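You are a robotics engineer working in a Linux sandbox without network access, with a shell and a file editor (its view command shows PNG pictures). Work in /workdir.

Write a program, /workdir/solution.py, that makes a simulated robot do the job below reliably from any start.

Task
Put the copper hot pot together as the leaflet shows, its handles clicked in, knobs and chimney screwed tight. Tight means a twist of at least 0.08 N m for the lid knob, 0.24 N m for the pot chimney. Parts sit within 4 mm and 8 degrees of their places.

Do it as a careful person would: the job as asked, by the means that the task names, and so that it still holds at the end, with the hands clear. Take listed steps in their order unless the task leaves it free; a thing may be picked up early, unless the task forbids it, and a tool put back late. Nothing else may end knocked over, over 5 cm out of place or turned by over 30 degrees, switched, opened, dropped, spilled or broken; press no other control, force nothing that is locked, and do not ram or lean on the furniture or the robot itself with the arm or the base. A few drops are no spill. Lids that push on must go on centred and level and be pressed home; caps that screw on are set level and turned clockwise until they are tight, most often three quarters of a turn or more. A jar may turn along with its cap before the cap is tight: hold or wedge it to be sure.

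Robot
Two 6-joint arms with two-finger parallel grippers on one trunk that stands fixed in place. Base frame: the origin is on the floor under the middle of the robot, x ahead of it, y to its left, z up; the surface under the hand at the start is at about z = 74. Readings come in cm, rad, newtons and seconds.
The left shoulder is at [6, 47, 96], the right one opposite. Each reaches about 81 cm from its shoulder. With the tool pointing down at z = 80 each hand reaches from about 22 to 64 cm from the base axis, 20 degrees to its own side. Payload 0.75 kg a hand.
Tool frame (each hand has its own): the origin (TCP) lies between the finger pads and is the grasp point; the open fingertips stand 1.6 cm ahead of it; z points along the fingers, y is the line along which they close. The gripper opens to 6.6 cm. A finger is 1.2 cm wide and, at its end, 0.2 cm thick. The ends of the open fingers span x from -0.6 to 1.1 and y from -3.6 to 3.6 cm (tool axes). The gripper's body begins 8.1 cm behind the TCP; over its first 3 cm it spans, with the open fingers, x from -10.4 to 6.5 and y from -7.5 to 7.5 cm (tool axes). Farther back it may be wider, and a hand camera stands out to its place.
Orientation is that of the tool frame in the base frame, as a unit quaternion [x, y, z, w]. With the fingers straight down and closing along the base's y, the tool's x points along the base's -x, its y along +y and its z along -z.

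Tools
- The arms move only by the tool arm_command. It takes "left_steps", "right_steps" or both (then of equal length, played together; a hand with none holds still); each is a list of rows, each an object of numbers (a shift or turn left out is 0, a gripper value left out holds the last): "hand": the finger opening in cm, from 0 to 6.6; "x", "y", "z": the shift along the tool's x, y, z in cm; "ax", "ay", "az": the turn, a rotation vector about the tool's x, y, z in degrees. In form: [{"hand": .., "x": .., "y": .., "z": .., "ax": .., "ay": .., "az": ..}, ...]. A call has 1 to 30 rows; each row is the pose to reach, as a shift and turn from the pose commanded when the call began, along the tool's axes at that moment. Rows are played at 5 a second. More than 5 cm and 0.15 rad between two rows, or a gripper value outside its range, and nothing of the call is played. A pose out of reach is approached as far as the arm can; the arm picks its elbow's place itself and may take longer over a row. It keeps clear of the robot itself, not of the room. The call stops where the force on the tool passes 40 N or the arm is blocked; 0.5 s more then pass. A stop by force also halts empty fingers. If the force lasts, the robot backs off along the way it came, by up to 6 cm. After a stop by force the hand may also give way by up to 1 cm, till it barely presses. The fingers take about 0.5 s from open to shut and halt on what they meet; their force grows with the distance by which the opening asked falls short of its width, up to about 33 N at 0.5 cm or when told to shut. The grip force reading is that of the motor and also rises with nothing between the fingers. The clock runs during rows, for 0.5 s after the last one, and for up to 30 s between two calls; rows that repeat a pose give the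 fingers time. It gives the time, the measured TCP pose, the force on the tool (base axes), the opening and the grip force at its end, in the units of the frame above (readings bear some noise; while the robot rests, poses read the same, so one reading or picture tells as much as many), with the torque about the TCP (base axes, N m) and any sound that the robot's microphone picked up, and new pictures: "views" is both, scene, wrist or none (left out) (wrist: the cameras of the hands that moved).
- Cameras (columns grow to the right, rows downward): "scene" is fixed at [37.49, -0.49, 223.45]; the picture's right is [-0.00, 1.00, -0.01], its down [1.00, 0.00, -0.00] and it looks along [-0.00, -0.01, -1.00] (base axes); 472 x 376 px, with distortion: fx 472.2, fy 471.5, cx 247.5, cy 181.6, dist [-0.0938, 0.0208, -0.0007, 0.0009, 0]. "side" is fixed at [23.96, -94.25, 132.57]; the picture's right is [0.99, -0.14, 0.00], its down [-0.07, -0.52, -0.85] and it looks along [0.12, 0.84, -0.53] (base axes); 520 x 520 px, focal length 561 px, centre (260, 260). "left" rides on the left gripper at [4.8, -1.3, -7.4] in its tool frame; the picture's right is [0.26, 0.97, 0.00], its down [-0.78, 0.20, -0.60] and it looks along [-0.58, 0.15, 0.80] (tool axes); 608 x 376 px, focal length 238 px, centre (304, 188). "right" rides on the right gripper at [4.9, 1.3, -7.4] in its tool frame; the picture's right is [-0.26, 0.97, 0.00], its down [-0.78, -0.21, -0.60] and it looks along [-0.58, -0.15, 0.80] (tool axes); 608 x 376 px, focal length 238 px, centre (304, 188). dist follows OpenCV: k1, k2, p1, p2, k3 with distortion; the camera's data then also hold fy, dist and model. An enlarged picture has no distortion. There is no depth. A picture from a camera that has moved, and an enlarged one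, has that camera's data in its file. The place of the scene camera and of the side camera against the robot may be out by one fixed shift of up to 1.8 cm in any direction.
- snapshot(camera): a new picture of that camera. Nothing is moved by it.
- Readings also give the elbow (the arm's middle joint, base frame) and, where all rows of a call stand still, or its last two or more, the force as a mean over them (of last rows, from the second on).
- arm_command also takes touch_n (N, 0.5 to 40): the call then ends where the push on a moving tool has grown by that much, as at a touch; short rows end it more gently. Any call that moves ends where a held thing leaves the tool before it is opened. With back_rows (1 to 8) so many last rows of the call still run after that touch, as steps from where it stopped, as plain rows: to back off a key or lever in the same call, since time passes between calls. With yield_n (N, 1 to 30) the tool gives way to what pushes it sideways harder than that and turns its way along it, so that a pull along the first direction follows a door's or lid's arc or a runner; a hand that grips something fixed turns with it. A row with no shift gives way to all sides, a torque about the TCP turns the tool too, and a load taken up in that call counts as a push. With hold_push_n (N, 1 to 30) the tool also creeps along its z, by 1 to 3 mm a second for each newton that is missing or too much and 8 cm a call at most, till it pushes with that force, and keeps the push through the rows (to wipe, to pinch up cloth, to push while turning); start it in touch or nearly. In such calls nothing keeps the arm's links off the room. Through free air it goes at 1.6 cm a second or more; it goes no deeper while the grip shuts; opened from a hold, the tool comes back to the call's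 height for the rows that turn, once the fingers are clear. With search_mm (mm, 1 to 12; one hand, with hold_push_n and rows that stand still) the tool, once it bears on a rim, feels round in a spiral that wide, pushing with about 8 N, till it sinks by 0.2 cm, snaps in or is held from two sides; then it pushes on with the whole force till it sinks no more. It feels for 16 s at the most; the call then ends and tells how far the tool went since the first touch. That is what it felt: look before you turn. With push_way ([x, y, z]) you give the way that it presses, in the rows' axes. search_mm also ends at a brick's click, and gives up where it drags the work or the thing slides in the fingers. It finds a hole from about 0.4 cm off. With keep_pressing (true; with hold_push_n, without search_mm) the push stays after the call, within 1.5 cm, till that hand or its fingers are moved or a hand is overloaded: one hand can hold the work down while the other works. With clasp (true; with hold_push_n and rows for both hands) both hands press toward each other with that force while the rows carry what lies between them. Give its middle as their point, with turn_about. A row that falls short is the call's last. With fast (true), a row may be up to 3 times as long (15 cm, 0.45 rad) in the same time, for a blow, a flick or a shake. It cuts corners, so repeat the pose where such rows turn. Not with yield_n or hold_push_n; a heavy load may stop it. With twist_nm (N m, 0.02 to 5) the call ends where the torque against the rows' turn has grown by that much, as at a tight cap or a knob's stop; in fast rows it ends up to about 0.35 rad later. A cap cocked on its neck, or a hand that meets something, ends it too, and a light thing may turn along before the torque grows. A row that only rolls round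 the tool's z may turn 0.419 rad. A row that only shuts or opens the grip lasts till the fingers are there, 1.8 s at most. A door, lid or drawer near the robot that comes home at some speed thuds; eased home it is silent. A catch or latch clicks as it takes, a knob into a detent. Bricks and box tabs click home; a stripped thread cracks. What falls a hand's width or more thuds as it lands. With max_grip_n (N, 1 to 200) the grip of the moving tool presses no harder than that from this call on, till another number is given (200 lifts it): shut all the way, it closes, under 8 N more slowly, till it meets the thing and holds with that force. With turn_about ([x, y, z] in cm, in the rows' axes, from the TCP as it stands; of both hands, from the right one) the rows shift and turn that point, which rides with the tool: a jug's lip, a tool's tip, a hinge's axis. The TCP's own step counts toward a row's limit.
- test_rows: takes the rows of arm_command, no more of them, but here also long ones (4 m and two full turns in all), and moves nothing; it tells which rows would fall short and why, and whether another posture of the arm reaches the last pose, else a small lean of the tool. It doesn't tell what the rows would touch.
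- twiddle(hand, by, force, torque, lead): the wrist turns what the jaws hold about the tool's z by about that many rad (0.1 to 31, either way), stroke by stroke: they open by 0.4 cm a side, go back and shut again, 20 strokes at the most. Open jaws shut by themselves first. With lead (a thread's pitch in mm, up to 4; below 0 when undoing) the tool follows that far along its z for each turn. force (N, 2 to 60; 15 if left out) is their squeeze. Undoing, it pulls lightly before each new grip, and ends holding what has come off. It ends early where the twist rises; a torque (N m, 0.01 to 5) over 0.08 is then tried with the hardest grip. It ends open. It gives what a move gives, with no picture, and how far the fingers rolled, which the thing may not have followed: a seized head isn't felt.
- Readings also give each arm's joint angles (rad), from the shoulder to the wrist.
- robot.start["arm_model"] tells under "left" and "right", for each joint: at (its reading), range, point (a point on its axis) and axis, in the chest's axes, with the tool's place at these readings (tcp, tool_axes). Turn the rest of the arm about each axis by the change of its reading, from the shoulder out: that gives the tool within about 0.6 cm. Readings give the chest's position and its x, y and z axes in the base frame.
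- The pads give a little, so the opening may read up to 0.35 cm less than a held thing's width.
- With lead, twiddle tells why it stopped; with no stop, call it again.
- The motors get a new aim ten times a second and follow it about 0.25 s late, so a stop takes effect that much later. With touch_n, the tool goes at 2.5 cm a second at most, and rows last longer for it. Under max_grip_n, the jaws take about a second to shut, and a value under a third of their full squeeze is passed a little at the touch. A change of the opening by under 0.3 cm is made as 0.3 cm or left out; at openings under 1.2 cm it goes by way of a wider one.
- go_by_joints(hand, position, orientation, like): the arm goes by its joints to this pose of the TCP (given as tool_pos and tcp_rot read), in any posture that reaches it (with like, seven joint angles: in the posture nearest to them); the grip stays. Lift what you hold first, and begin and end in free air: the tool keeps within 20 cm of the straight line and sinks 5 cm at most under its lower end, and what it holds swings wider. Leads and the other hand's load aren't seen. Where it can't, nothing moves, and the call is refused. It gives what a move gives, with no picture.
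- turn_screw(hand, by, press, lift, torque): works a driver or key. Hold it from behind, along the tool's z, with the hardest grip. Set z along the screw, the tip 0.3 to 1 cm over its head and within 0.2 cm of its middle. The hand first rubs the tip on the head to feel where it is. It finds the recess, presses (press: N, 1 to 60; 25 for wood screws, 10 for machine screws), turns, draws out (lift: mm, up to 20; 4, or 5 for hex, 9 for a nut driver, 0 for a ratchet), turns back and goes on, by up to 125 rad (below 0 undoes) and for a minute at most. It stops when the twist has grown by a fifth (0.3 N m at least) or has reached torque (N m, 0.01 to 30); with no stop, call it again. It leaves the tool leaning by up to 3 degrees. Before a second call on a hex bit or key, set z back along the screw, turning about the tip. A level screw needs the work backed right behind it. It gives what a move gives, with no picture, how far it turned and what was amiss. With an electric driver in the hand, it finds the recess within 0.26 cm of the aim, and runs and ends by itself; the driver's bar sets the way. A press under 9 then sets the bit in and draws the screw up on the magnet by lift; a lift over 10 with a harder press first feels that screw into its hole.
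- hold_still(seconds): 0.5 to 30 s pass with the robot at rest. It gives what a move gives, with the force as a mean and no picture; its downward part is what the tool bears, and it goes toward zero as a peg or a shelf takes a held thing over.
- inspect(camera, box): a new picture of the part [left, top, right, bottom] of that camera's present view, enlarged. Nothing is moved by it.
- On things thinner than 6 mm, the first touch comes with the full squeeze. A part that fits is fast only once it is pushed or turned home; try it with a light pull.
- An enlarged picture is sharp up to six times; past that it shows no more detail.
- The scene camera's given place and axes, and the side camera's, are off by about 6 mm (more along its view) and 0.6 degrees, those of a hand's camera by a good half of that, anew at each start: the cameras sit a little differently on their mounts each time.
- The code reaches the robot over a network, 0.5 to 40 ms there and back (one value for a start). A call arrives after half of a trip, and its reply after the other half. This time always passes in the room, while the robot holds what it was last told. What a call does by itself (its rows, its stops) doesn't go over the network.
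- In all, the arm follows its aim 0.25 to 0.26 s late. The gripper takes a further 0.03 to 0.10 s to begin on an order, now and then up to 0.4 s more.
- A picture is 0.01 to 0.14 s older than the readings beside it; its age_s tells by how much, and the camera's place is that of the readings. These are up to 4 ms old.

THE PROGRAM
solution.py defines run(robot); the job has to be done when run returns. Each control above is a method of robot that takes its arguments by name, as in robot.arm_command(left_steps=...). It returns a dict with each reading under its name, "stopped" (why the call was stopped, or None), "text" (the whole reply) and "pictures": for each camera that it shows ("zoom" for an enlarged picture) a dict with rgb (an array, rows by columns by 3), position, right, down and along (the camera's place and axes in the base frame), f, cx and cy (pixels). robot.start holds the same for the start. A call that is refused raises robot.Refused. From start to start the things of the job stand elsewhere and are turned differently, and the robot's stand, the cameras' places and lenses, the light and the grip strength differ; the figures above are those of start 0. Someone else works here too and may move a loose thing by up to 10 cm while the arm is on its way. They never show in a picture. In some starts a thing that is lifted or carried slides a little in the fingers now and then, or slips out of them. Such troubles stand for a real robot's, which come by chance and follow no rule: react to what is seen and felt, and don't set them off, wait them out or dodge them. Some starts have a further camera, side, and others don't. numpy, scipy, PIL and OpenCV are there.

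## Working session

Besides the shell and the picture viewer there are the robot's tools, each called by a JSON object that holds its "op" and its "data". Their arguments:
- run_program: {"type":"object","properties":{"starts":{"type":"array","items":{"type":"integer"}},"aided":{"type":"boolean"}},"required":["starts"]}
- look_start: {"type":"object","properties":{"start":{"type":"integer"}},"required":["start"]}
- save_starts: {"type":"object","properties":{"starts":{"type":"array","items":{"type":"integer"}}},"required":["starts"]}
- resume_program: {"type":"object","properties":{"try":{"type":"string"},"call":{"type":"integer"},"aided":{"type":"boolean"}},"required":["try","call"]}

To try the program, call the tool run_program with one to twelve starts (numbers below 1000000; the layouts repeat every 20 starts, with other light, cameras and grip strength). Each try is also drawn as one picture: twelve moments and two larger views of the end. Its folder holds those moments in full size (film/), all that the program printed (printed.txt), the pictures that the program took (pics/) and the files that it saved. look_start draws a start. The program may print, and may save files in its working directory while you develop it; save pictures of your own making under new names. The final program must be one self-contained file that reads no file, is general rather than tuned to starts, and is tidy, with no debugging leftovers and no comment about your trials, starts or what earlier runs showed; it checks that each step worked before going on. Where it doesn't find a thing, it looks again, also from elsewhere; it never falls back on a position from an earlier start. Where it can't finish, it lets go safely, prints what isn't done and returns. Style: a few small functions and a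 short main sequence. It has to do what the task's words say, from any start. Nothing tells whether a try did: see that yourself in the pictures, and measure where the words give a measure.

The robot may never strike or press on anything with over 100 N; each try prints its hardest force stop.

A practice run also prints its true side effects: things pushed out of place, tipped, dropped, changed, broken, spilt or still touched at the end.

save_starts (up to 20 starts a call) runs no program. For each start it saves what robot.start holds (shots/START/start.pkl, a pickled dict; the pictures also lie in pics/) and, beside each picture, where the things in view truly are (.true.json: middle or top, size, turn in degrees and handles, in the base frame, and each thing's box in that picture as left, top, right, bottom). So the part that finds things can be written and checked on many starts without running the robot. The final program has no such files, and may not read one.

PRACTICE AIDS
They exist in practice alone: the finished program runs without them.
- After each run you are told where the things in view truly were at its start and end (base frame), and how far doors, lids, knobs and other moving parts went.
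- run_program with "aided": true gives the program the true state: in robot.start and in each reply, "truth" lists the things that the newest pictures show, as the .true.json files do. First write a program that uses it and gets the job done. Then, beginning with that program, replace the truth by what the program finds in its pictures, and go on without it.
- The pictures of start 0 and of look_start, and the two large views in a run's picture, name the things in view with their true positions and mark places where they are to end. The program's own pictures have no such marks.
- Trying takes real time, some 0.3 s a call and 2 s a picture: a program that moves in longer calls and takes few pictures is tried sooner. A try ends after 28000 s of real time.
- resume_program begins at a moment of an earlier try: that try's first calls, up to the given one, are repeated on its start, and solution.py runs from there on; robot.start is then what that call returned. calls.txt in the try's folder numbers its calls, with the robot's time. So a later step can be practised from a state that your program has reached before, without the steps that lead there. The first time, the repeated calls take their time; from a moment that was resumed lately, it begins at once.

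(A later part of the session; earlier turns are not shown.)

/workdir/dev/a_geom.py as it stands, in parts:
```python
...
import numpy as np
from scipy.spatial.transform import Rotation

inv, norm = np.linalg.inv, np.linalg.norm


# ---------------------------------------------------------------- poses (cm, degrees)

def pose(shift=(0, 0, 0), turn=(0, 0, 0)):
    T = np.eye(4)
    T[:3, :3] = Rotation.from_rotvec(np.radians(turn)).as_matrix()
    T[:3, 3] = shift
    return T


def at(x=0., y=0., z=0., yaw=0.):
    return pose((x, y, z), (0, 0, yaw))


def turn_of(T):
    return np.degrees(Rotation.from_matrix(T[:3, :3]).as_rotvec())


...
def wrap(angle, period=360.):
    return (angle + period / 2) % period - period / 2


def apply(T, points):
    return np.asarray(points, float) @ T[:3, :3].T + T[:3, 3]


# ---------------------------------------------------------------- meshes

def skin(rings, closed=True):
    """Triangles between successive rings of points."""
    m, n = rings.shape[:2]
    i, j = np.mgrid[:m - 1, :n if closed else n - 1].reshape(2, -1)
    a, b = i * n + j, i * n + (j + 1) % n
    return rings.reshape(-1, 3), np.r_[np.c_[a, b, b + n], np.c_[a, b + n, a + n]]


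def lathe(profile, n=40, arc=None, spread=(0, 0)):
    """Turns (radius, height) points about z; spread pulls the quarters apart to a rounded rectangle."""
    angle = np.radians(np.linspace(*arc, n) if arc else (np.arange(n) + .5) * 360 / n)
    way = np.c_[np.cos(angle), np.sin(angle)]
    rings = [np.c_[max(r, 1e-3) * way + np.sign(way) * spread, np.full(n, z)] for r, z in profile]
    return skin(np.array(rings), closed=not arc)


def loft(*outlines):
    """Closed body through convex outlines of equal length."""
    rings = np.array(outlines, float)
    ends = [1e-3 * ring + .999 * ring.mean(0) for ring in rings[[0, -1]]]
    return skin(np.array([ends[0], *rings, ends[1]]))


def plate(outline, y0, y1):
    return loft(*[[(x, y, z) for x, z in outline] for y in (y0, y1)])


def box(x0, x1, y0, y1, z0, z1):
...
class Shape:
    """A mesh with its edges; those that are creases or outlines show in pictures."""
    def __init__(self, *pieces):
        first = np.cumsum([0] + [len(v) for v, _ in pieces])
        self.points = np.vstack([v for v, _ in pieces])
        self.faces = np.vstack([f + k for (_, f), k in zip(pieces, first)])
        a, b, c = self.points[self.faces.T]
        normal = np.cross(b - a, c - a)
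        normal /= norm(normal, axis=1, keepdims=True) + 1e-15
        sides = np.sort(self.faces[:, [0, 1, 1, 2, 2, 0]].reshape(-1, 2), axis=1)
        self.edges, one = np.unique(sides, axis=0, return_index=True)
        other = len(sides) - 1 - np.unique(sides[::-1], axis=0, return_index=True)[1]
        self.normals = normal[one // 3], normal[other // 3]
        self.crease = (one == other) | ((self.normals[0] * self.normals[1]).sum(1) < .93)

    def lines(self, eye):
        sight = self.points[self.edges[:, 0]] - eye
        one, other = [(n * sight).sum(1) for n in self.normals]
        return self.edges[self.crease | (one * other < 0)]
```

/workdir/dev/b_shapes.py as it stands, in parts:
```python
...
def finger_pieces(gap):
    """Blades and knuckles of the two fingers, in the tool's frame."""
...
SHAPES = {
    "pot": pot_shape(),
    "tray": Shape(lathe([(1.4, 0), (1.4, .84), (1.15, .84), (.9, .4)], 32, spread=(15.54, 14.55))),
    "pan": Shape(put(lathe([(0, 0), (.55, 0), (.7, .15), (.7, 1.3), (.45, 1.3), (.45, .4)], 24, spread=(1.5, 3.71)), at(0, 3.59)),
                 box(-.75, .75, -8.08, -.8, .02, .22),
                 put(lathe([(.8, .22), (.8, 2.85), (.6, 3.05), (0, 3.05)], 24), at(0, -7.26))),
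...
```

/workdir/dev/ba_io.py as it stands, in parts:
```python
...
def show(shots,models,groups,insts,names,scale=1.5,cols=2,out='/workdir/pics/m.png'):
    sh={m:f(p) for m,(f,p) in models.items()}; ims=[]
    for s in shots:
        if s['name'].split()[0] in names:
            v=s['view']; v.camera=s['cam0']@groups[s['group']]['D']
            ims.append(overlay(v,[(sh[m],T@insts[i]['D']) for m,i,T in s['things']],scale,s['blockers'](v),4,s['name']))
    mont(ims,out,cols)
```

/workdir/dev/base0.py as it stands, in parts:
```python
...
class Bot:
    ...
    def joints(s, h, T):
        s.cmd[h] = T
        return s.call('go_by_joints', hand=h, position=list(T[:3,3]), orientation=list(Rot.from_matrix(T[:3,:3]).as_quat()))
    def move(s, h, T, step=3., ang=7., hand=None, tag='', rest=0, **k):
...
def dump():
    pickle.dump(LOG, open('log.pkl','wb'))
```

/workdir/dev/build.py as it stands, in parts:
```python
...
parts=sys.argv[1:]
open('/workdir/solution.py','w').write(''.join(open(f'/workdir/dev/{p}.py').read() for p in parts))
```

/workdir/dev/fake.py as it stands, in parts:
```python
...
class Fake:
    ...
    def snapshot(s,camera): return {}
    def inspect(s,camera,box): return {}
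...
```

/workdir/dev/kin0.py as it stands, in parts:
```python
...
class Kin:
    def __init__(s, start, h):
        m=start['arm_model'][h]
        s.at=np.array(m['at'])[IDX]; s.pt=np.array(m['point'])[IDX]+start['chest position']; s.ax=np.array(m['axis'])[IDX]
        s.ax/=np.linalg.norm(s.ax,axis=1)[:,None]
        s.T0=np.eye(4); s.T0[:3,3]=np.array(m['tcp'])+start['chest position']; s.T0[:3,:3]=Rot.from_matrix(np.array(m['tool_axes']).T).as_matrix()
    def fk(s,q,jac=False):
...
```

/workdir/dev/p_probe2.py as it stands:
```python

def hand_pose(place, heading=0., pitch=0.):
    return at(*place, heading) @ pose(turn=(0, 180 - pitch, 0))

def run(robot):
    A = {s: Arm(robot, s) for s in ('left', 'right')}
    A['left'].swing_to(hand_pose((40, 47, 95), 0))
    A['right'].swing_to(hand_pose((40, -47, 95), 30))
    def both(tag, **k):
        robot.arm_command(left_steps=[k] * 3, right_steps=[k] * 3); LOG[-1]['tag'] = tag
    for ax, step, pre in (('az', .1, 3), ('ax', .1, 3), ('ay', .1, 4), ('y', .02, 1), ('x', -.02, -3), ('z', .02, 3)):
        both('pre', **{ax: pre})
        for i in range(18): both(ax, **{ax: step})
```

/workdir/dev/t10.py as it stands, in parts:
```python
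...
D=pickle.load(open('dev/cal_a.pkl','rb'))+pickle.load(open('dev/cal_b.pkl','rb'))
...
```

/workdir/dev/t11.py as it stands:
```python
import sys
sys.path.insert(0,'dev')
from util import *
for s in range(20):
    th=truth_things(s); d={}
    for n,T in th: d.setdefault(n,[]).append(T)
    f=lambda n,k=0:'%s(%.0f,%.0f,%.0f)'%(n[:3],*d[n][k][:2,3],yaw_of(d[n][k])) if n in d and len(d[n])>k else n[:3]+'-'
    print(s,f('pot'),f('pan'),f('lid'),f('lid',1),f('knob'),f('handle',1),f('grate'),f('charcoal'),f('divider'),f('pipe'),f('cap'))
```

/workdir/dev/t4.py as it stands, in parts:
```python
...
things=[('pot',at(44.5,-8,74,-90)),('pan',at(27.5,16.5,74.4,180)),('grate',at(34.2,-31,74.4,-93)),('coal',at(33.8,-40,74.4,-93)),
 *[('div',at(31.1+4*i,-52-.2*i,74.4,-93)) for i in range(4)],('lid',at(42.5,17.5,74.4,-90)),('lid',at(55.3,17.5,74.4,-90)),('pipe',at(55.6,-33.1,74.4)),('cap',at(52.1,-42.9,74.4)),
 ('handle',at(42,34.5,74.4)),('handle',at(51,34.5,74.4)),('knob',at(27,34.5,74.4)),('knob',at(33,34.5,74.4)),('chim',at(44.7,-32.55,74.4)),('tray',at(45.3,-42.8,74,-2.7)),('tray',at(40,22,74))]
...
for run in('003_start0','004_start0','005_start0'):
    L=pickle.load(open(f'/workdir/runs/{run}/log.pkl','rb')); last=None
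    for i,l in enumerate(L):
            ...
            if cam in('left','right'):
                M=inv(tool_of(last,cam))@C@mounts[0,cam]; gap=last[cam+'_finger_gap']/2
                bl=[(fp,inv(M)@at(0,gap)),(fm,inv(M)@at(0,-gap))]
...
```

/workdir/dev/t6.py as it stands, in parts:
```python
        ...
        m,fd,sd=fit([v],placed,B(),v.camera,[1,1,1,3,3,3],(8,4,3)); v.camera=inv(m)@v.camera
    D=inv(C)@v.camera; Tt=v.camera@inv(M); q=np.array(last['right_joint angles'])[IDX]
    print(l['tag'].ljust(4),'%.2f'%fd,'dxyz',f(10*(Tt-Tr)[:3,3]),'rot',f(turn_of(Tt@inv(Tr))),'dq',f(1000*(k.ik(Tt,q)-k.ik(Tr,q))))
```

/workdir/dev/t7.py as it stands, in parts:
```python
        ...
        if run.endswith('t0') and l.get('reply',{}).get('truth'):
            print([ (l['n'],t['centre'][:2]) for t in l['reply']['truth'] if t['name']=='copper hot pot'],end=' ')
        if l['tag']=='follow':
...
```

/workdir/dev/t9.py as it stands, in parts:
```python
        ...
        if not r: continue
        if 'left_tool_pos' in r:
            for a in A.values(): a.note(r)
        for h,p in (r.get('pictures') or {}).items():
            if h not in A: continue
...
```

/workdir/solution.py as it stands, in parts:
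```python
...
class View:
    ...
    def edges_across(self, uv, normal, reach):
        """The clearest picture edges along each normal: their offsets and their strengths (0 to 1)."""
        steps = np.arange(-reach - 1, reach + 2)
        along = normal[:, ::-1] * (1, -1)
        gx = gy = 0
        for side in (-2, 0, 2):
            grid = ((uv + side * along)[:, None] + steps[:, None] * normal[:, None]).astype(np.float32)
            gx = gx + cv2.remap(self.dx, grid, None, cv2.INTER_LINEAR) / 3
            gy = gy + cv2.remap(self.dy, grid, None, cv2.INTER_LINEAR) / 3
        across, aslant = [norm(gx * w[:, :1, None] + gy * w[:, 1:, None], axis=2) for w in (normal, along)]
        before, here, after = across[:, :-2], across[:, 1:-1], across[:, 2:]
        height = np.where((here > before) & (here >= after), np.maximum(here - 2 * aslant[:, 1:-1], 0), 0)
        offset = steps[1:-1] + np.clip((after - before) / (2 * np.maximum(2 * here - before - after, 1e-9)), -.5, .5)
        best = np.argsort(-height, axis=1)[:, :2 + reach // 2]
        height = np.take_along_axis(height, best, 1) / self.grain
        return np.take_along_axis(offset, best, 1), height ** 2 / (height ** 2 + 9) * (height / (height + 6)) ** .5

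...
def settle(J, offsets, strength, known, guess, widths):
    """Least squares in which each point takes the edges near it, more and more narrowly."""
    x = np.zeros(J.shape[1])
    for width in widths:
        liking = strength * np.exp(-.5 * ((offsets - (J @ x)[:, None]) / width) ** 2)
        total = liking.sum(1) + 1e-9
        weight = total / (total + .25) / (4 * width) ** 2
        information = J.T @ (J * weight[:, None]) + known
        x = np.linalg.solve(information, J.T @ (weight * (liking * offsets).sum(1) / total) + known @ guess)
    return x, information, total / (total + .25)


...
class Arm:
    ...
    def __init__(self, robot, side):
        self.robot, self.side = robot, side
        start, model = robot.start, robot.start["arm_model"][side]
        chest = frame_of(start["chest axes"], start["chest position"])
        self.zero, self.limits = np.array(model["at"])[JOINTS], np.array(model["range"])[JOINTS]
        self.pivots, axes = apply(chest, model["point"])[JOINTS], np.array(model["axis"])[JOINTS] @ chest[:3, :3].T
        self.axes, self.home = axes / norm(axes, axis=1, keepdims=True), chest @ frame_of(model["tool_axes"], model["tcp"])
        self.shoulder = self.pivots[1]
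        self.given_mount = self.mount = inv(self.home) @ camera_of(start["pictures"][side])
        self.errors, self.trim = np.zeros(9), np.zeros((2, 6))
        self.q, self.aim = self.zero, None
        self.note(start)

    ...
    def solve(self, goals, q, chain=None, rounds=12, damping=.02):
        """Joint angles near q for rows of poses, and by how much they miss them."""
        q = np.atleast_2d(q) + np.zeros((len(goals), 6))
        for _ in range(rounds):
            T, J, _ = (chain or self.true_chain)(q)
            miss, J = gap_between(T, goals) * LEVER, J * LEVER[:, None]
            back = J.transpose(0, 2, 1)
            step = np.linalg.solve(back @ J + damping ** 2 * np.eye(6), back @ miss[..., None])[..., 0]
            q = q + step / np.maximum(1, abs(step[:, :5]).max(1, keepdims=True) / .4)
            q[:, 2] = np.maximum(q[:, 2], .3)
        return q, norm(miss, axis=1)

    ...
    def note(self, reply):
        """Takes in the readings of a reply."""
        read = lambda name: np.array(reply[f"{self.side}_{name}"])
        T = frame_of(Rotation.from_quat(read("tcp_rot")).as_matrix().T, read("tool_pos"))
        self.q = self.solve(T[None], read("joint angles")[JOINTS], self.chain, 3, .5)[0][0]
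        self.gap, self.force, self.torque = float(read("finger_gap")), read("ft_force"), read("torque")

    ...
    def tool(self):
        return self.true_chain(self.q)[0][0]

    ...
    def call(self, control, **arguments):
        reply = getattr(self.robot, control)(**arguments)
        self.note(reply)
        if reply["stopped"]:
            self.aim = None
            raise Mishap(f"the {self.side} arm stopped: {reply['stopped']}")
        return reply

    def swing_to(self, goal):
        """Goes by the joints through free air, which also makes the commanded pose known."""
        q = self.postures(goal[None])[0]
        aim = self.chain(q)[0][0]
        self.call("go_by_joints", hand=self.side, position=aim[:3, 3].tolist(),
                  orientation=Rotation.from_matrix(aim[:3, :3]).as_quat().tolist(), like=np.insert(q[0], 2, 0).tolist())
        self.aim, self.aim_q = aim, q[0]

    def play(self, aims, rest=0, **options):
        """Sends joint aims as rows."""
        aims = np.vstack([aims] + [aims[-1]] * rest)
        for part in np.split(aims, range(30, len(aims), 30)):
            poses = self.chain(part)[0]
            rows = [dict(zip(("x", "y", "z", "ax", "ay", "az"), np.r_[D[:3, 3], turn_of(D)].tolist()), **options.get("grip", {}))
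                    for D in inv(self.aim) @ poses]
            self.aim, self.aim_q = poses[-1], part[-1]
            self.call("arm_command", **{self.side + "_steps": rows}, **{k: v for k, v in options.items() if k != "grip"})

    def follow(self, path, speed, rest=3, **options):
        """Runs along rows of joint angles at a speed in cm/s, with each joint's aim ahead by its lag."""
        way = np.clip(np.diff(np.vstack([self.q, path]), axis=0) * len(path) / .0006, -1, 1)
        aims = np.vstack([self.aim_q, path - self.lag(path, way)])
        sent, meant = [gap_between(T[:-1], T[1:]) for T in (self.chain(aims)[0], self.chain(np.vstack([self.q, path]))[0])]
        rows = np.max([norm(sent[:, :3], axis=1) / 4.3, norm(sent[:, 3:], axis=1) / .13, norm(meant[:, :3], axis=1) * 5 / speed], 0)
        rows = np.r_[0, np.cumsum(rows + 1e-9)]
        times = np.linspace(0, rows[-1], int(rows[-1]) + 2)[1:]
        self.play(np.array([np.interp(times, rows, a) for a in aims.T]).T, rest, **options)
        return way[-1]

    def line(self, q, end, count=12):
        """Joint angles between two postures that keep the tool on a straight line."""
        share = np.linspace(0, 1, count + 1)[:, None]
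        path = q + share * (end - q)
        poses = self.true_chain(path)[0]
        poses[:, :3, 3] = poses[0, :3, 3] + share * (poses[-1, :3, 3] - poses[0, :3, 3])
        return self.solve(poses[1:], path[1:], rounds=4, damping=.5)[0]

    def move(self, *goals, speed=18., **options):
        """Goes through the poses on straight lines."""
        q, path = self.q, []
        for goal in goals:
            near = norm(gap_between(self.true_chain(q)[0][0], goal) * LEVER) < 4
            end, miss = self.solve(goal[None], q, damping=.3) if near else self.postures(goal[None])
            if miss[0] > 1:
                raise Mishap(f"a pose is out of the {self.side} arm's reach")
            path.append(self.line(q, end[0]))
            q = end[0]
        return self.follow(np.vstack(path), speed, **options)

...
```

View /workdir/pics/m.png

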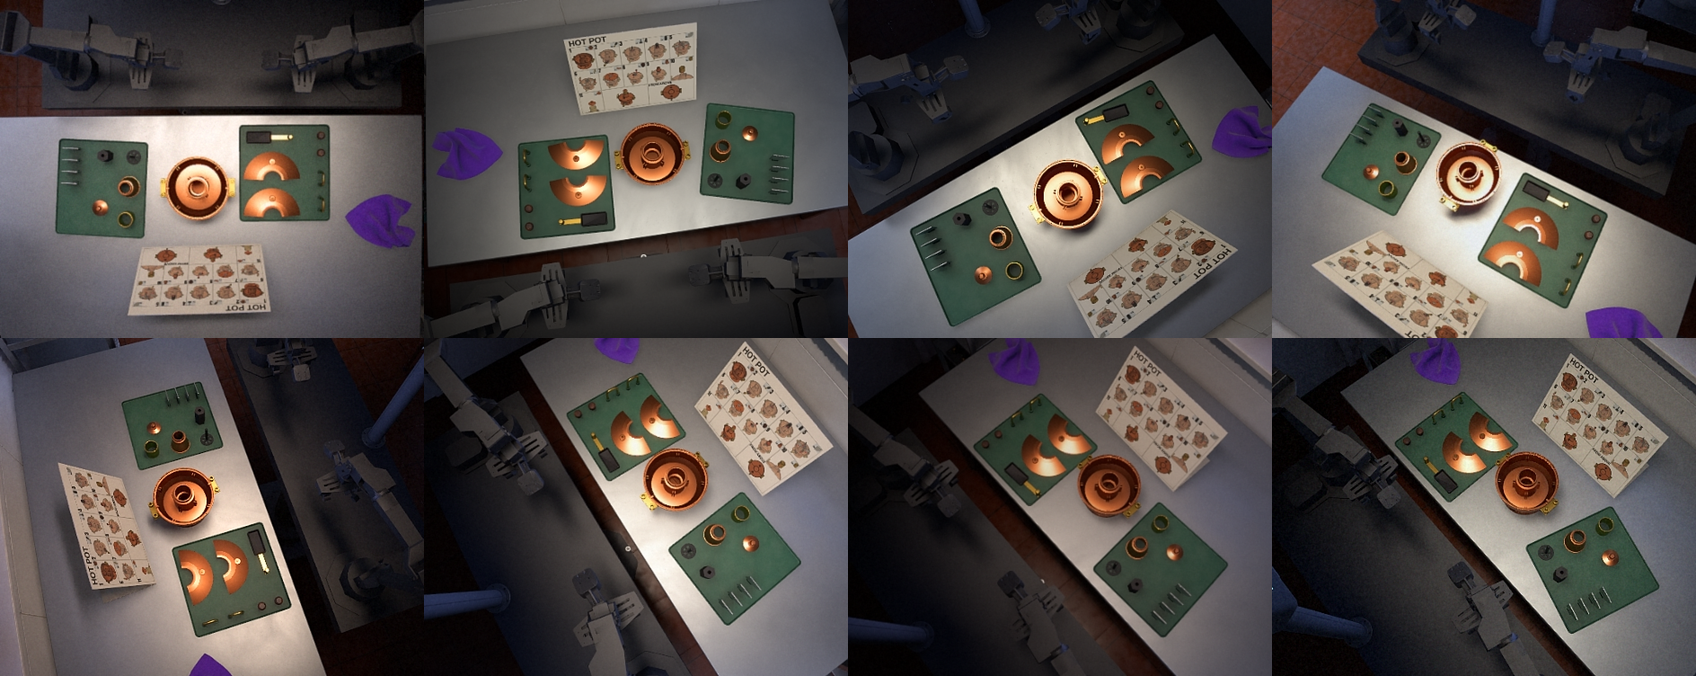

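```bash
cd /workdir/dev; mkdir -p old; cp c_vision.py d_arm.py util.py hooks.py old/; mv t1.py t2.py t3.py t4.py t5.py t6.py t7.py t8.py t9.py t10.py t11.py ba_io.py base0.py kin0.py show.py shapes0.py o0.txt o3.txt p_probe1.py p_probe2.py old/
python3 - <<'E'
s=open('a_geom.py').read()
s=s.replace('''def pose(shift=(0, 0, 0), turn=(0, 0, 0)):
    T = np.eye(4)
    T[:3, :3] = Rotation.from_rotvec(np.radians(turn)).as_matrix()
    T[:3, 3] = shift
    return T
''','''def pose(shift=(0, 0, 0), turn=(0, 0, 0)):
    """A rigid motion, or rows of them for rows of shifts and turns."""
    shift, turn = np.broadcast_arrays(shift, turn)
    T = np.tile(np.eye(4), shift.shape[:-1] + (1, 1))
    T[..., :3, :3], T[..., :3, 3] = Rotation.from_rotvec(np.radians(turn)).as_matrix(), shift
    return T
''')
s=s.replace('''def apply(T, points):
    return np.asarray(points, float) @ T[:3, :3].T + T[:3, 3]
''','''def apply(T, points):
    return np.asarray(points, float) @ T[:3, :3].T + T[:3, 3]


def frame_of(axes, origin):
    return pose(origin, Rotation.from_matrix(np.array(axes).T).as_rotvec(degrees=True))


def gap_between(T, goal):
    """Shifts (cm) and turns (rad) along the world's axes that lead from poses to their goals."""
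    turn = goal[..., :3, :3] @ np.swapaxes(T[..., :3, :3], -1, -2)
    return np.concatenate([goal[..., :3, 3] - T[..., :3, 3], Rotation.from_matrix(turn).as_rotvec()], -1)


def adjoint(T):
    """Takes a small motion along and about the axes of T to one along and about those of the world."""
    R = T[:3, :3]
    return np.block([[R, np.radians(np.cross(T[:3, 3], R.T).T)], [np.zeros((3, 3)), R]])


def hand_pose(place, heading=0., pitch=0.):
    """The tool pointing down, its camera looking along heading, and its fingers swung that way by pitch."""
    return at(*place, heading) @ pose(turn=(0, 180 - pitch, 0))


def lattice(*axes):
    return np.stack(np.meshgrid(*axes, indexing="ij"), -1).reshape(-1, len(axes))


def span(half, step):
    n = int(np.ceil(half / step))
    return np.arange(-n, n + 1) * step
''')
s=s.replace('''inv, norm = np.linalg.inv, np.linalg.norm
''','''inv, norm = np.linalg.inv, np.linalg.norm
chance = np.random.default_rng(0)


class Mishap(Exception):
    """Something did not go as expected; the step has to be looked at afresh."""
''')
s=s.replace('''        self.crease = (one == other) | ((self.normals[0] * self.normals[1]).sum(1) < .93)
''','''        self.crease = (one == other) | ((self.normals[0] * self.normals[1]).sum(1) < .93)
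        a, b = self.points[self.edges.T]
        cloud = np.vstack([a + share * (b - a) for share in np.linspace(0, 1, 9)])
        self.cloud = cloud[np.unique(np.round(cloud / .8), axis=0, return_index=True)[1]]
        self.middle = (self.points.min(0) + self.points.max(0)) / 2
        self.radius = norm(self.points - self.middle, axis=1).max()
''')
open('a_geom.py','w').write(s)
E
cat > c_vision.py <<'E'


# ---------------------------------------------------------------- pictures

def camera_of(picture):
    return frame_of([picture[k] for k in ("right", "down", "along")], picture["position"])


class View:
    """A picture with its colour gradients; eye is the camera that took it."""

    def __init__(self, picture, eye, offset=np.eye(4)):
        self.rgb, self.eye, self.offset = np.ascontiguousarray(picture["rgb"], np.uint8), eye, offset
        self.f, self.centre = picture["f"], np.array([picture["cx"], picture["cy"]]) - .5
        self.size = np.array(self.rgb.shape[1::-1])
        if "dist" in picture:
            lens = [np.array([[self.f, 0, self.centre[0]], [0, fy, self.centre[1]], [0, 0, 1]])
                    for fy in (picture["fy"], self.f)]
            self.rgb = cv2.undistort(self.rgb, lens[0], np.array(picture["dist"], float), None, lens[1])
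        self.light = cv2.GaussianBlur(np.log(self.rgb.astype(np.float32) + 25), (0, 0), 1.)
        self.dx, self.dy = [cv2.Sobel(self.light, cv2.CV_32F, *d, scale=1 / 8) for d in ((1, 0), (0, 1))]
        self.grain, self.fields = max(float(np.median(norm(self.dx, axis=2))), .002), {}

    @property
    def camera(self):
        return self.eye.pose @ self.offset

    def pixels(self, local):
        return self.f * local[..., :2] / np.maximum(local[..., 2:], .1) + self.centre.astype(local.dtype)

    def project(self, points):
        return self.pixels(apply(inv(self.camera), points))

    def hidden(self, local, solids):
        """Which points (camera frame) lie behind a face of the solids."""
        uv, covered = self.pixels(local).astype(np.float32), np.zeros(len(local), bool)
        for corners in solids if len(local) else ():
            corners = corners[(corners[..., 2].min(1) > .3) & (corners[..., 2].min(1) < local[:, 2].max())]
            flat = self.pixels(corners)
            low, high = flat.min(1).astype(np.float32), flat.max(1).astype(np.float32)
            near = np.flatnonzero(((low < uv.max(0)) & (high > uv.min(0))).all(1))
            left = np.flatnonzero(~covered)
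            u, v = uv[left, :1], uv[left, 1:]
            i, k = np.nonzero((u > low[near, 0]) & (u < high[near, 0]) & (v > low[near, 1]) & (v < high[near, 1]))
            i, k = left[i], near[k]
            d = flat[k] - uv[i, None]
            share = d[:, [1, 2, 0], 0] * d[:, [2, 0, 1], 1] - d[:, [1, 2, 0], 1] * d[:, [2, 0, 1], 0]
            share /= share.sum(1, keepdims=True) + 1e-12
            nearness = (share / corners[k, :, 2]).sum(1)
            covered[i[(share > 1e-6).all(1) & (nearness * (local[i, 2] - .06) > 1)]] = True
        return covered

    def solid(self, shape, T):
        return apply(inv(self.camera) @ T, shape.points)[shape.faces]

    def outline(self, shape, T, solids, spacing=5.):
        """Visible points on a shape's lines, each with a second one a little farther along, in the shape's frame."""
        seen = inv(self.camera) @ T
        lines = shape.points[shape.lines(inv(seen)[:3, 3])]
        lines = lines[apply(seen, lines)[..., 2].min(1) > 1]
        length = np.minimum(norm(np.diff(self.pixels(apply(seen, lines)), axis=1)[:, 0], axis=1), 1000)
        total = np.r_[0, np.cumsum(length)]
        places = np.arange(spacing / 2, total[-1], spacing)
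        k = np.searchsorted(total, places) - 1
        along = lines[k, 1] - lines[k, 0]
        points = lines[k, 0] + along * ((places - total[k]) / length[k])[:, None]
        marks = np.stack([points, points + .05 * along / norm(along, axis=1, keepdims=True)], 1)
        uv = self.pixels(apply(seen, points))
        marks = marks[((uv > 4) & (uv < self.size - 5)).all(1)]
        return marks[~self.hidden(apply(seen, marks[:, 0]), solids)]

    def trace(self, marks):
        """The pixels of marks (camera frame), and the normals of their lines there."""
        uv = self.pixels(marks)
        along = uv[..., 1, :] - uv[..., 0, :]
        normal = np.stack([-along[..., 1], along[..., 0]], -1)
        return uv[..., 0, :], normal / (np.hypot(normal[..., :1], normal[..., 1:]) + 1e-9)

    def edges_across(self, uv, normal, reach):
        """The clearest picture edges along each normal: their offsets and their strengths (0 to 1)."""
        steps = np.arange(-reach - 1, reach + 2)
        along = normal[:, ::-1] * (1, -1)
        gx = gy = 0
        for side in (-2, 0, 2):
            grid = ((uv + side * along)[:, None] + steps[:, None] * normal[:, None]).astype(np.float32)
            gx = gx + cv2.remap(self.dx, grid, None, cv2.INTER_LINEAR) / 3
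            gy = gy + cv2.remap(self.dy, grid, None, cv2.INTER_LINEAR) / 3
        across, aslant = [norm(gx * w[:, :1, None] + gy * w[:, 1:, None], axis=2) for w in (normal, along)]
        before, here, after = across[:, :-2], across[:, 1:-1], across[:, 2:]
        height = np.where((here > before) & (here >= after), np.maximum(here - 2 * aslant[:, 1:-1], 0), 0)
        offset = steps[1:-1] + np.clip((after - before) / (2 * np.maximum(2 * here - before - after, 1e-9)), -.5, .5)
        best = np.argsort(-height, axis=1)[:, :2 + reach // 2]
        height = np.take_along_axis(height, best, 1) / self.grain
        return np.take_along_axis(offset, best, 1), height ** 2 / (height ** 2 + 9) * (height / (height + 6)) ** .5

    def field(self, blur):
        """The way that the picture's edges run near each pixel, as the cosine and sine of twice its angle."""
        if blur not in self.fields:
            xx, yy, xy = (self.dx ** 2).sum(2), (self.dy ** 2).sum(2), (self.dx * self.dy).sum(2)
            field = np.dstack([xx - yy, 2 * xy]) / (xx + yy + (4 * self.grain) ** 2)[..., None]
            field = cv2.GaussianBlur(field, (0, 0), blur) * max(1., .7 * blur)
            field /= np.maximum(1, norm(field, axis=2, keepdims=True))
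            self.fields[blur] = np.pad(field, ((1, 1), (1, 1), (0, 0)))
        return self.fields[blur]

    def agreement(self, marks, poses, blur=1., most=300):
        """How well the marks' lines meet picture edges (up to 1), for each of these poses of their frame."""
        if len(marks) < 6:
            return np.zeros(len(poses))
        marks, scores = marks[::len(marks) // most + 1].reshape(-1, 3).astype(np.float32), []
        seen = (inv(self.camera) @ poses).astype(np.float32)
        for batch in np.array_split(seen, len(seen) * len(marks) // 100000 + 1):
            local = marks @ batch[:, :3, :3].transpose(0, 2, 1) + batch[:, None, :3, 3]
            uv, normal = self.trace(local.reshape(len(batch), -1, 2, 3))
            u, v = [np.clip(uv[..., k] + 1.5, 0, self.size[k] + 1).astype(int) for k in (0, 1)]
            field, nx, ny = self.field(blur)[v, u], normal[..., 0], normal[..., 1]
            scores.append((field[..., 0] * (nx * nx - ny * ny) + 2 * field[..., 1] * nx * ny).mean(1))
        return np.concatenate(scores)

    def search(self, marks, T, doubt, count=1500):
        """The motion in the frame of T, within its doubt (a covariance), that lays the marks best on the picture."""
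        root, best = np.linalg.cholesky(doubt), np.zeros((1, 6))
        for share, blur in ((1.2, 5.), (.4, 3.), (.2, 2.), (.08, 1.)):
            tries = np.r_[best, best[chance.integers(len(best), size=count)] + share * chance.normal(size=(count, 6))]
            steps = tries @ root.T
            score = self.agreement(marks, T @ pose(steps[:, :3], steps[:, 3:]), blur) - .002 * (tries ** 2).sum(1)
            best = tries[np.argsort(-score)[:count // 50]]
        return root @ best[0]

    def evidence(self, marks, T, reach):
        """For each mark: how it moves across its line with a motion in the frame of T, and the edges near it."""
        seen = inv(self.camera) @ T
        local = apply(seen, marks)
        uv, normal = self.trace(local)
        depth = np.maximum(local[:, 0, 2:], .5)
        pull = np.c_[normal, -(normal * local[:, 0, :2]).sum(1, keepdims=True) / depth] * self.f / depth @ seen[:3, :3]
        return np.c_[pull, np.radians(np.cross(marks[:, 0], pull))], *self.edges_across(uv, normal, reach)


def settle(J, offsets, strength, known, guess, widths):
    """Least squares in which each point takes the edges near it, more and more narrowly."""
    x = np.zeros(J.shape[1])
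    for width in widths:
        liking = strength * np.exp(-.5 * ((offsets - (J @ x)[:, None]) / width) ** 2)
        total = liking.sum(1) + 1e-9
        weight = total / (total + .25) / (4 * width) ** 2
        information = J.T @ (J * weight[:, None]) + known
        x = np.linalg.solve(information, J.T @ (weight * (liking * offsets).sum(1) / total) + known @ guess)
    return x, information
E
cat > d_arm.py <<'E'


# ---------------------------------------------------------------- the arms

JOINTS = [0, 1, 3, 4, 5, 6]
LEVER = np.array([1, 1, 1, 10, 10, 10.])
STIFFNESS = np.array([43, 265, 227, 78, 37, 10.4])
# A joint rests off its aim (mrad) by its sag, and trails it by its friction; both grow with the reach of the
# upper arm, the forearm and the hand (columns: constant, then per cm of each).
SAG = np.array([[0, 0, 0, 0], [.08, .523, .464, .266], [.04, 0, .256, -.084], [0, 0, 0, 0], [-.57, 0, 0, .274], [0, 0, 0, 0]])
DRAG = np.array([[3.2, 0, 0, 0], [8.4, .28, .2, .13], [7.3, 0, 0, 0], [1.6, 0, 0, 0], [2.5, 0, 0, .03], [3, 0, 0, 0]])
STIR = np.array([1.4, 1.3, 3, .5, 1.7, 1]) / 1000


class Arm:
    """An arm with its soft joints; errors holds those of its joint angles, of its foot's place and of its tool."""

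    def __init__(self, robot, side):
        self.robot, self.side = robot, side
        start, model = robot.start, robot.start["arm_model"][side]
        chest = frame_of(start["chest axes"], start["chest position"])
        self.zero, self.pivots = np.array(model["at"])[JOINTS], apply(chest, model["point"])[JOINTS]
        axes = np.array(model["axis"])[JOINTS] @ chest[:3, :3].T
        self.axes, self.home = axes / norm(axes, axis=1, keepdims=True), chest @ frame_of(model["tool_axes"], model["tcp"])
        self.shoulder, self.mount = self.pivots[1], inv(self.home) @ camera_of(start["pictures"][side])
        self.errors, self.carrier, self.q, self.aim, self.load = np.zeros(15), None, self.zero, None, 0.
        self.note(start)

    def chain(self, q):
        """Tool poses, Jacobians and joint places for rows of joint angles, as the robot reckons them."""
        q = np.atleast_2d(q)
        turn, shift, axes, places = np.eye(3)[None], np.zeros((len(q), 3)), [], []
        for axis, pivot, angle in zip(self.axes, self.pivots, (q - self.zero).T):
            places.append(turn @ pivot + shift)
            turn = turn @ Rotation.from_rotvec(angle[:, None] * axis).as_matrix()
            shift = places[-1] - turn @ pivot
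            axes.append(turn @ axis)
        T = np.tile(np.eye(4), (len(q), 1, 1))
        T[:, :3, :3], T[:, :3, 3] = turn, shift
        T, axes, places = T @ self.home, np.stack(axes, 1), np.stack(places, 1)
        return T, np.concatenate([np.cross(axes, T[:, None, :3, 3] - places), axes], 2).transpose(0, 2, 1), places

    def true_chain(self, q):
        T, J, places = self.chain(q + np.radians(self.errors[:6]))
        return pose(self.errors[6:9]) @ T @ pose(self.errors[9:12], self.errors[12:]), J, places + self.errors[6:9]

    @property
    def pose(self):
        return self.true_chain(self.q)[0][0]

    def slopes(self):
        """How the tool moves with each of the errors."""
        T, J, places = [a[0] for a in self.true_chain(self.q)]
        return np.c_[np.r_[np.radians(np.cross(places, J[3:].T).T), J[3:]], np.eye(6, 3), adjoint(T)]

    def amend(self, step):
        self.errors = self.errors + step

    def solve(self, goals, q, chain=None, rounds=12, damping=.02):
        """Joint angles near q for rows of poses, and by how much they miss them."""
        q = np.atleast_2d(q) + np.zeros((len(goals), 6))
        for _ in range(rounds):
            T, J, _ = (chain or self.true_chain)(q)
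            miss, J = gap_between(T, goals) * LEVER, J * LEVER[:, None]
            back = J.transpose(0, 2, 1)
            step = np.linalg.solve(back @ J + damping ** 2 * np.eye(6), back @ miss[..., None])[..., 0]
            q = q + step / np.maximum(1, abs(step[:, :5]).max(1, keepdims=True) / .4)
            q[:, 2] = np.maximum(q[:, 2], .3)
        return q, norm(miss, axis=1)

    def postures(self, goals):
        """The usual posture (elbow up, hand hanging) for rows of poses, and by how much it misses them."""
        out = goals[:, :2, 3] - 20 * goals[:, :2, 2] - self.shoulder[:2]
        then = self.pivots[4, :2] - self.shoulder[:2]
        swing = wrap(np.arctan2(out[:, 1], out[:, 0]) - np.arctan2(then[1], then[0]), 2 * np.pi)
        q = np.tile([self.zero[0], .4, 1.6, 0, 1.1, 0], (len(goals), 1))
        q[:, 0] += swing * self.axes[0, 2]
        hand = np.swapaxes(self.true_chain(q)[0][:, :3, :3], 1, 2) @ goals[:, :3, :3]
        q[:, 5] = np.arctan2(hand[:, 1, 0] - hand[:, 0, 1], hand[:, 0, 0] + hand[:, 1, 1]) * np.sign(self.axes[5] @ self.home[:3, 2])
        q, miss = self.solve(goals, q, rounds=12, damping=.3)
        q[:, 5] = wrap(q[:, 5], 2 * np.pi)
        return q, miss

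    def strain(self, goals):
        """How awkward these poses are: a stretched elbow, a straight wrist, or a joint near its end."""
        q, miss = self.postures(goals)
        over = lambda excess: np.maximum(excess, 0)
        return (100 * over(miss - .02) + 12 * over(1.25 - q[:, 2]) ** 2 + 25 * over(.65 - q[:, 4]) ** 2
                + 30 * over(abs(q[:, 5]) - 2.6) ** 2 + 30 * over(q[:, 4] - 1.9) ** 2 + 30 * over(q[:, 2] - 2.7) ** 2)

    def note(self, reply):
        """Takes in the readings of a reply."""
        read = lambda name: np.array(reply[f"{self.side}_{name}"])
        T = pose(read("tool_pos"), Rotation.from_quat(read("tcp_rot")).as_rotvec(degrees=True))
        self.q = self.solve(T[None], read("joint angles")[JOINTS], self.chain, 3, .5)[0][0]
        self.gap, self.force, self.torque = float(read("finger_gap")), read("ft_force"), read("torque")

    def picture(self):
        picture = self.robot.snapshot(camera=self.side)["pictures"][self.side]
        self.q = self.solve((camera_of(picture) @ inv(self.mount))[None], self.q, self.chain, 3, .5)[0][0]
        return picture

    def lag(self, q, way, push):
        """How far the joints stay off their aims while they turn these ways (-1 to 1) and the tool pushes (N)."""
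        T, J, places = self.chain(q)
        outward = np.cross(J[:, 3:, 1], (0, 0, 1))
        stations = np.stack([places[:, 1], places[:, 2], places[:, 4], T[:, :3, 3]], 1)
        reach = np.c_[np.ones(len(q)), (np.diff(stations, axis=1) * outward[:, None]).sum(2)]
        bent = (np.add(push, (0, 0, self.load))[..., None] * J[:, :3]).sum(1) / 100 / STIFFNESS
        return (reach @ SAG.T - way * (reach @ DRAG.T)) / 1000 - bent

    def call(self, control, **arguments):
        reply = getattr(self.robot, control)(**arguments)
        self.note(reply)
        if reply["stopped"]:
            self.aim = None
        return reply

    def swing_to(self, goal):
        """Goes by the joints through free air, which also makes the commanded pose known."""
        q = self.postures(goal[None])[0]
        aim = self.chain(q)[0][0]
        self.call("go_by_joints", hand=self.side, position=aim[:3, 3].tolist(),
                  orientation=Rotation.from_matrix(aim[:3, :3]).as_quat().tolist(), like=np.insert(q[0], 2, 0).tolist())
        self.aim, self.aim_q = aim, q[0]

    def play(self, aims, rest=0, hand=None, **options):
        """Sends joint aims as rows."""
        aims = np.vstack([aims] + [aims[-1]] * rest)
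        for part in np.split(aims, range(30, len(aims), 30)):
            poses = self.chain(part)[0]
            rows = [dict(zip(("x", "y", "z", "ax", "ay", "az", "hand"), [*D[:3, 3].tolist(), *turn_of(D).tolist()]
                             + [hand] * (hand is not None))) for D in inv(self.aim) @ poses]
            self.aim, self.aim_q = poses[-1], part[-1]
            reply = self.call("arm_command", **{self.side + "_steps": rows}, **options)
            if reply["stopped"]:
                raise Mishap(f"the {self.side} arm stopped: {reply['stopped']}")
        return reply

    def follow(self, path, speed, rest=2, push=(0, 0, 0), **options):
        """Runs along rows of joint angles at a speed in cm/s, with each joint's aim ahead by its lag."""
        way = np.clip(np.diff(np.vstack([self.q, path]), axis=0) * len(path) / STIR, -1, 1)
        aims = np.vstack([self.aim_q, path - self.lag(path, way, push)])
        sent, meant = [gap_between(T[:-1], T[1:]) for T in (self.chain(aims)[0], self.chain(np.vstack([self.q, path]))[0])]
        rows = np.max([norm(sent[:, :3], axis=1) / 4.3, norm(sent[:, 3:], axis=1) / .13, norm(meant[:, :3], axis=1) * 5 / speed], 0)
        rows = np.r_[0, np.cumsum(rows + 1e-9)]
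        times = np.linspace(0, rows[-1], int(rows[-1]) + 2)[1:]
        return self.play(np.array([np.interp(times, rows, a) for a in aims.T]).T, rest, **options)

    def line(self, q, end, count=12):
        """Joint angles between two postures that keep the tool on a straight line."""
        share = np.linspace(0, 1, count + 1)[:, None]
        path = q + share * (end - q)
        poses = self.true_chain(path)[0]
        poses[:, :3, 3] = poses[0, :3, 3] + share * (poses[-1, :3, 3] - poses[0, :3, 3])
        return self.solve(poses[1:], path[1:], rounds=4, damping=.5)[0]

    def move(self, *goals, speed=18., **options):
        """Goes through the poses on straight lines."""
        q, path = self.q, []
        for goal in goals:
            near = norm(gap_between(self.true_chain(q)[0][0], goal) * LEVER) < 4
            end, miss = self.solve(goal[None], q, rounds=5, damping=.3) if near else self.postures(goal[None])
            if miss[0] > 1:
                raise Mishap(f"a pose is out of the {self.side} arm's reach")
            path.append(self.line(q, end[0]))
            q = end[0]
        return self.follow(np.vstack(path), speed, **options)

    def reach(self, goal, point=(0, 0, 0), within=.1, speed=10., tries=4, **options):
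        """Goes to a pose and corrects till a point of the tool is there, sideways most of all."""
        for _ in range(tries):
            self.move(goal, speed=speed, **options)
            miss = norm((apply(goal, point) - apply(self.pose, point)) * (1, 1, .4))
            if miss < within:
                break
        return miss

    def grip(self, gap, rest=2, **options):
        self.play(self.aim_q[None], rest, float(gap), **options)
E
cat > e_world.py <<'E'


# ---------------------------------------------------------------- what is known of the room

TABLE, TRAY = 74., 74.4
GRAIN = np.array([.012, .012, .012, .08, .08, .08])
WOBBLE = np.array([.03, .03, .03, .12, .12, .1])


class Thing:
    """A shape (or a camera) whose pose is known in the frame of what carries it."""

    def __init__(self, kind, local, carrier=None):
        self.kind, self.shape, self.local, self.carrier, self.placed = kind, SHAPES.get(kind), local, carrier, False

    @property
    def pose(self):
        return self.carrier.pose @ self.local if self.carrier else self.local

    def slopes(self):
        return adjoint(self.pose)

    def amend(self, step):
        self.local = self.local @ pose(step[:3], step[3:])


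class World:
    """The arms, cameras and things, with one covariance for all their errors (a Kalman filter)."""

    def __init__(self, robot):
        self.robot, self.slots, self.doubt, self.things = robot, {}, np.zeros((0, 0)), []
        self.arms = self.left, self.right = Arm(robot, "left"), Arm(robot, "right")
        self.overhead = self.add(Thing("camera", camera_of(robot.start["pictures"]["scene"])), [1.2, 1.2, 1.4, .5, .5, .5])
        for arm in self.arms:
            self.add(arm, [.9, .5, .6, 2.5, 1.8, 1.8, .6, .3, .2, .08, .08, .1, .3, .3, .5])
            arm.eye = self.add(Thing("camera", arm.mount, arm), [.25, .25, .35, .3, .3, .3])
            arm.fingers, arm.last_look = self.add(Thing("fingers", np.eye(4), arm), np.zeros(6)), arm.q

    def add(self, member, spread):
        self.slots[member] = np.arange(len(spread)) + len(self.doubt)
        self.doubt = np.pad(self.doubt, (0, len(spread)))
        self.blur(member, spread)
        if getattr(member, "shape", None):
            self.things.append(member)
        return member

    def blur(self, member, spread):
        k = self.slots[member][-len(spread):]
        self.doubt[k, k] += np.square(spread)

    def hand_over(self, thing, carrier, T, spread):
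        """The thing is now at T on a new carrier (None is the table)."""
        thing.carrier, thing.local = carrier, inv(carrier.pose) @ T if carrier else T
        self.doubt[self.slots[thing]] = self.doubt[:, self.slots[thing]] = 0
        self.blur(thing, spread)

    def all(self, kind):
        return [thing for thing in self.things if thing.kind == kind]

    def slopes(self, thing, eye):
        """How a thing moves, in its own frame and as seen by a camera, with each of the errors."""
        slopes = np.zeros((6, len(self.doubt)))
        for member, sign in ((thing, 1), (eye, -1)):
            while member:
                slopes[:, self.slots[member]] += sign * member.slopes()
                member = member.carrier
        return adjoint(inv(thing.pose)) @ slopes

    def gain(self, things, eye):
        slopes = np.vstack([self.slopes(thing, eye) for thing in things])
        doubt = slopes @ self.doubt @ slopes.T + np.diag(np.tile(GRAIN ** 2, len(things)))
        return slopes, doubt, self.doubt @ slopes.T @ inv(doubt)

    def amend(self, step):
        for member, k in self.slots.items():
            member.amend(step[k])

    def outlines(self, view, things, most=350):
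        """The visible marks of those of the things that show."""
        arm = view.eye.carrier
        if arm:
            arm.fingers.shape = Shape(*finger_pieces(arm.gap))
        solids = [view.solid(thing.shape, thing.pose) for thing in ([arm.fingers] if arm else []) + self.things]
        marks = {thing: view.outline(thing.shape, thing.pose, solids, 6. if thing.shape.radius > 9 else 4.) for thing in things}
        return {thing: m[::len(m) // most + 1] for thing, m in marks.items() if len(m) >= 8}

    def refine(self, view, things, sought=(), reaches=(6, 3, 3)):
        """Fits the things to a picture, after a search for each (leader, followers, count) of sought.

        Returns how well each one agrees with the picture."""
        total = np.zeros(len(self.doubt))
        for leader, group, count in sought:
            marks = [apply(inv(leader.pose) @ thing.pose, m) for thing, m in self.outlines(view, group).items()]
            if marks:
                _, doubt, gain = self.gain([leader], view.eye)
                step = gain @ view.search(np.vstack(marks), leader.pose, doubt, count)
                self.amend(step)
                total += step
        marks = self.outlines(view, things)
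        for reach in reaches if marks else ():
            slopes, doubt, gain = self.gain(marks, view.eye)
            J, offsets, strength = zip(*[view.evidence(m, thing.pose, reach) for thing, m in marks.items()])
            motion, information = settle(block_diag(*J), np.vstack(offsets), np.vstack(strength), inv(doubt),
                                         -slopes @ total, np.geomspace(reach / 2, max(.7, reach / 6), 8))
            step = gain @ (motion + slopes @ total) - total
            self.amend(step)
            total += step
        if marks:
            self.doubt -= gain @ (doubt - inv(information)) @ gain.T
            self.doubt = (self.doubt + self.doubt.T) / 2
        return {thing: view.agreement(m, thing.pose[None])[0] for thing, m in marks.items()}

    def hand_view(self, arm):
        view = View(arm.picture(), arm.eye)
        self.blur(arm, WOBBLE * min(1.5, .3 + 3 * norm(arm.q - arm.last_look) ** .5))
        arm.last_look = arm.q
        return view

    def overhead_view(self, T=None, half=(0, 0)):
        """The scene camera's picture, or an enlarged one of a rectangle about T."""
        whole = self.robot.start["pictures"]["scene"]
        if T is None:
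            return View(self.robot.snapshot(camera="scene")["pictures"]["scene"], self.overhead)
        view = View(whole, self.overhead)
        uv = view.project(apply(T, lattice([-half[0], half[0]], [-half[1], half[1]], [0, 6])))
        size = view.size * min(1, (np.ptp(uv, axis=0) / view.size).max())
        corner = np.clip((uv.min(0) + uv.max(0) - size) / 2, 0, view.size - size)
        picture = self.robot.inspect(camera="scene", box=np.r_[corner, corner + size].astype(int).tolist())["pictures"]["zoom"]
        return View(picture, self.overhead, inv(camera_of(whole)) @ camera_of(picture))
E
sed -i 's/^from scipy.spatial.transform import Rotation/from scipy.linalg import block_diag\nfrom scipy.spatial.transform import Rotation/' a_geom.py
cat > hooks.py <<'E'


# ================================================================ DEV HOOKS
import pickle as _pk, time as _tm, traceback as _tb
np.set_printoptions(precision=2, suppress=True, linewidth=170)
cv2.setNumThreads(1)
LOG = []
NCALL = [0]
def mark(tag, **k):
    LOG.append(dict(name='mark', tag=tag, n=NCALL[0], **k))
class Spy:
    def __init__(s, robot):
        s._r = robot; s.start = robot.start; s.Refused = robot.Refused; s.last = robot.start
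        LOG.append(dict(name='start', tag='', reply=_pack(robot.start), n=0))
    def __getattr__(s, name):
        def f(**k):
            r = getattr(s._r, name)(**k); NCALL[0] += 1; s.last = r
            LOG.append(dict(name=name, tag='', args=k, reply=_pack(r), n=NCALL[0], wall=_tm.time(), cpu=_tm.process_time()))
            return r
        return f
def _pack(r):
    r = dict(r)
    if r.get('pictures'):
        r['pictures'] = {c: {**p, 'rgb': None} for c, p in r['pictures'].items()}
    return r
_run = run
def run(robot):
    try:
        _run(Spy(robot))
    except BaseException:
        print(_tb.format_exc()[-900:])
    finally:
        _pk.dump(LOG, open('log.pkl', 'wb'))
E
cat > util.py <<'E'
import os
os.environ['OMP_NUM_THREADS']='1'; os.environ['OPENBLAS_NUM_THREADS']='1'
import sys,pickle,json,glob,time
sys.path[:0]=['/workdir/dev','/workdir']
for _p in sorted(glob.glob('/workdir/dev/[a-g]_*.py')): exec(compile(open(_p).read(),_p,'exec'))
cv2.setNumThreads(1)
from PIL import Image, ImageDraw
from mont import mont
np.set_printoptions(precision=2,suppress=True,linewidth=170)
def overlay(v,things,scale=2,occ=(),spacing=3,text='',gamma=.7,colour=(0,255,255)):
    """things, occ: lists of (shape, T)"""
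    im=cv2.resize((255*(v.rgb/255.)**gamma).astype(np.uint8),None,fx=scale,fy=scale,interpolation=cv2.INTER_CUBIC)
    solids=[v.solid(*a) for a in list(things)+list(occ)]
    for sh,T in things:
        m=v.outline(sh,T,solids,spacing)
        for u in v.project(apply(T,m[:,0])): cv2.circle(im,tuple(np.round(((u+.5)*scale-.5)*16).astype(int)),int(5*scale),colour,-1,cv2.LINE_AA,4)
    cv2.putText(im,str(text),(4,16),0,.5,(255,255,0),1)
    return Image.fromarray(im)
NAMES={'copper hot pot':'pot','ash pan':'pan','fire grate':'grate','charcoal stick':'charcoal','broth divider':'divider','half lid':'lid','draught pipe':'pipe','damper cap':'cap','loop handle':'handle','lid knob':'knob','pot chimney':'chimney'}
def truth_pose(t):
    n=NAMES[t['name']]; T=at(*t['centre'][:2],t['foot_top_z'][0],t['yaw'])
    if n=='lid': T=T@at(0,5.02)
    if n=='handle': T=T@at(yaw=90)
    return n,T
def truth_things(s):
    seen={}
    for f in glob.glob(f'/workdir/shots/{s%20}/pics/*.true.json'):
        for t in json.load(open(f))['things']: seen[t['name'],tuple(t['centre'])]=t
    return [truth_pose(seen[k]) for k in sorted(seen)]
def load(run,pics=True):
    L=pickle.load(open(f'/workdir/runs/{run}/log.pkl','rb'))
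    for l in L:
        for c,p in (l.get('reply',{}).get('pictures') or {}).items():
            if p['rgb'] is None:
                if pics: p['rgb']=np.array(Image.open(f"/workdir/runs/{run}/pics/{l['n']:03d}_{c}.png").convert('RGB'))
            elif p['rgb'].ndim<3: p['rgb']=cv2.imdecode(p['rgb'],1)
    return L
class Stub:
    def __init__(s,start): s.start=start
E
cat > p_probe3.py <<'E'


def run(robot):
    w = World(robot)
    truth = {}
    for t in robot.start['truth']: truth.setdefault(t['name'], []).append(t)
    for a, y in ((w.left, 1), (w.right, -1)):
        a.swing_to(hand_pose((11, 27 * y, 105), -90 * y))
    w.overhead_view()
    for t in robot.last['truth']: truth.setdefault(t['name'], []).append(t)
    g, l, p = [at(*truth[k][0]['centre'][:2], 74, truth[k][0]['yaw']) for k in ('fire grate', 'loop handle', 'copper hot pot')]
    lids = np.mean([t['centre'] for t in truth['half lid'][-2:]], 0)
    trays = {w.right: g @ at(yaw=90) @ at(10.6, -10.3), w.left: at(lids[0] - 3.5, lids[1] + 5, 74)}
    for T in trays.values(): w.overhead_view(T, (18, 17))
    w.overhead_view(p, (13, 13))
    for a, T in trays.items():
        a.move(hand_pose((T[0, 3] - 14, T[1, 3], 96), 0), hand=6.6); a.picture()
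        a.grip(2.); a.picture()
        a.move(hand_pose((T[0, 3] - 4, T[1, 3], 92), 90 * np.sign(T[1, 3])), hand=6.6); a.picture()
        a.move(hand_pose((T[0, 3] - 8, T[1, 3], 97), 0))
    for turn in (0, 180):
        G = p @ at(yaw=turn) @ hand_pose((0, -20, 14), 90)
        cost = [a.strain(G[None])[0] for a in w.arms]
        mark('door', turn=turn, cost=cost)
        if min(cost) < 4:
            a = w.arms[int(np.argmin(cost))]; back = a.pose
            a.move(at(0, 0, 7) @ G, G); a.picture(); a.move(at(0, 0, 7) @ G, back)
E
cd ..; python3 dev/build.py a_geom b_shapes c_vision d_arm e_world p_probe3 hooks; python3 -c "import solution"; python3 - <<'E'
import sys
sys.path.insert(0,'dev')
from util import *
for k,s in SHAPES.items(): print(k,len(s.faces),len(s.cloud),round(s.radius,1),end='; ')
L=load('007_start0'); w=World(Stub(L[0]['reply'])); a=w.left
S=a.slopes(); T0=a.pose
for i in range(15):
    e=np.zeros(15); e[i]=1e-3; a.amend(e); D=a.pose@inv(T0); a.amend(-e)
    print(round(abs(np.r_[D[:3,3],turn_of(D)]/1e-3-S[:,i]).max(),4),end=' ')
E
```

```text
pot 4190 2792 13.0; tray 192 118 22.7; pan 408 211 8.3; grate 536 130 4.9; charcoal 84 126 4.3; divider 30 36 3.7; handle 760 38 3.8; lid 708 373 11.1; knob 384 58 1.7; chimney 960 384 5.2; pipe 320 224 3.5; cap 880 107 2.9; 0.0 0.0 0.0 0.0 0.0 0.0 0.0 0.0 0.0 0.0 0.0 0.0 0.0 0.0 0.0 
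```

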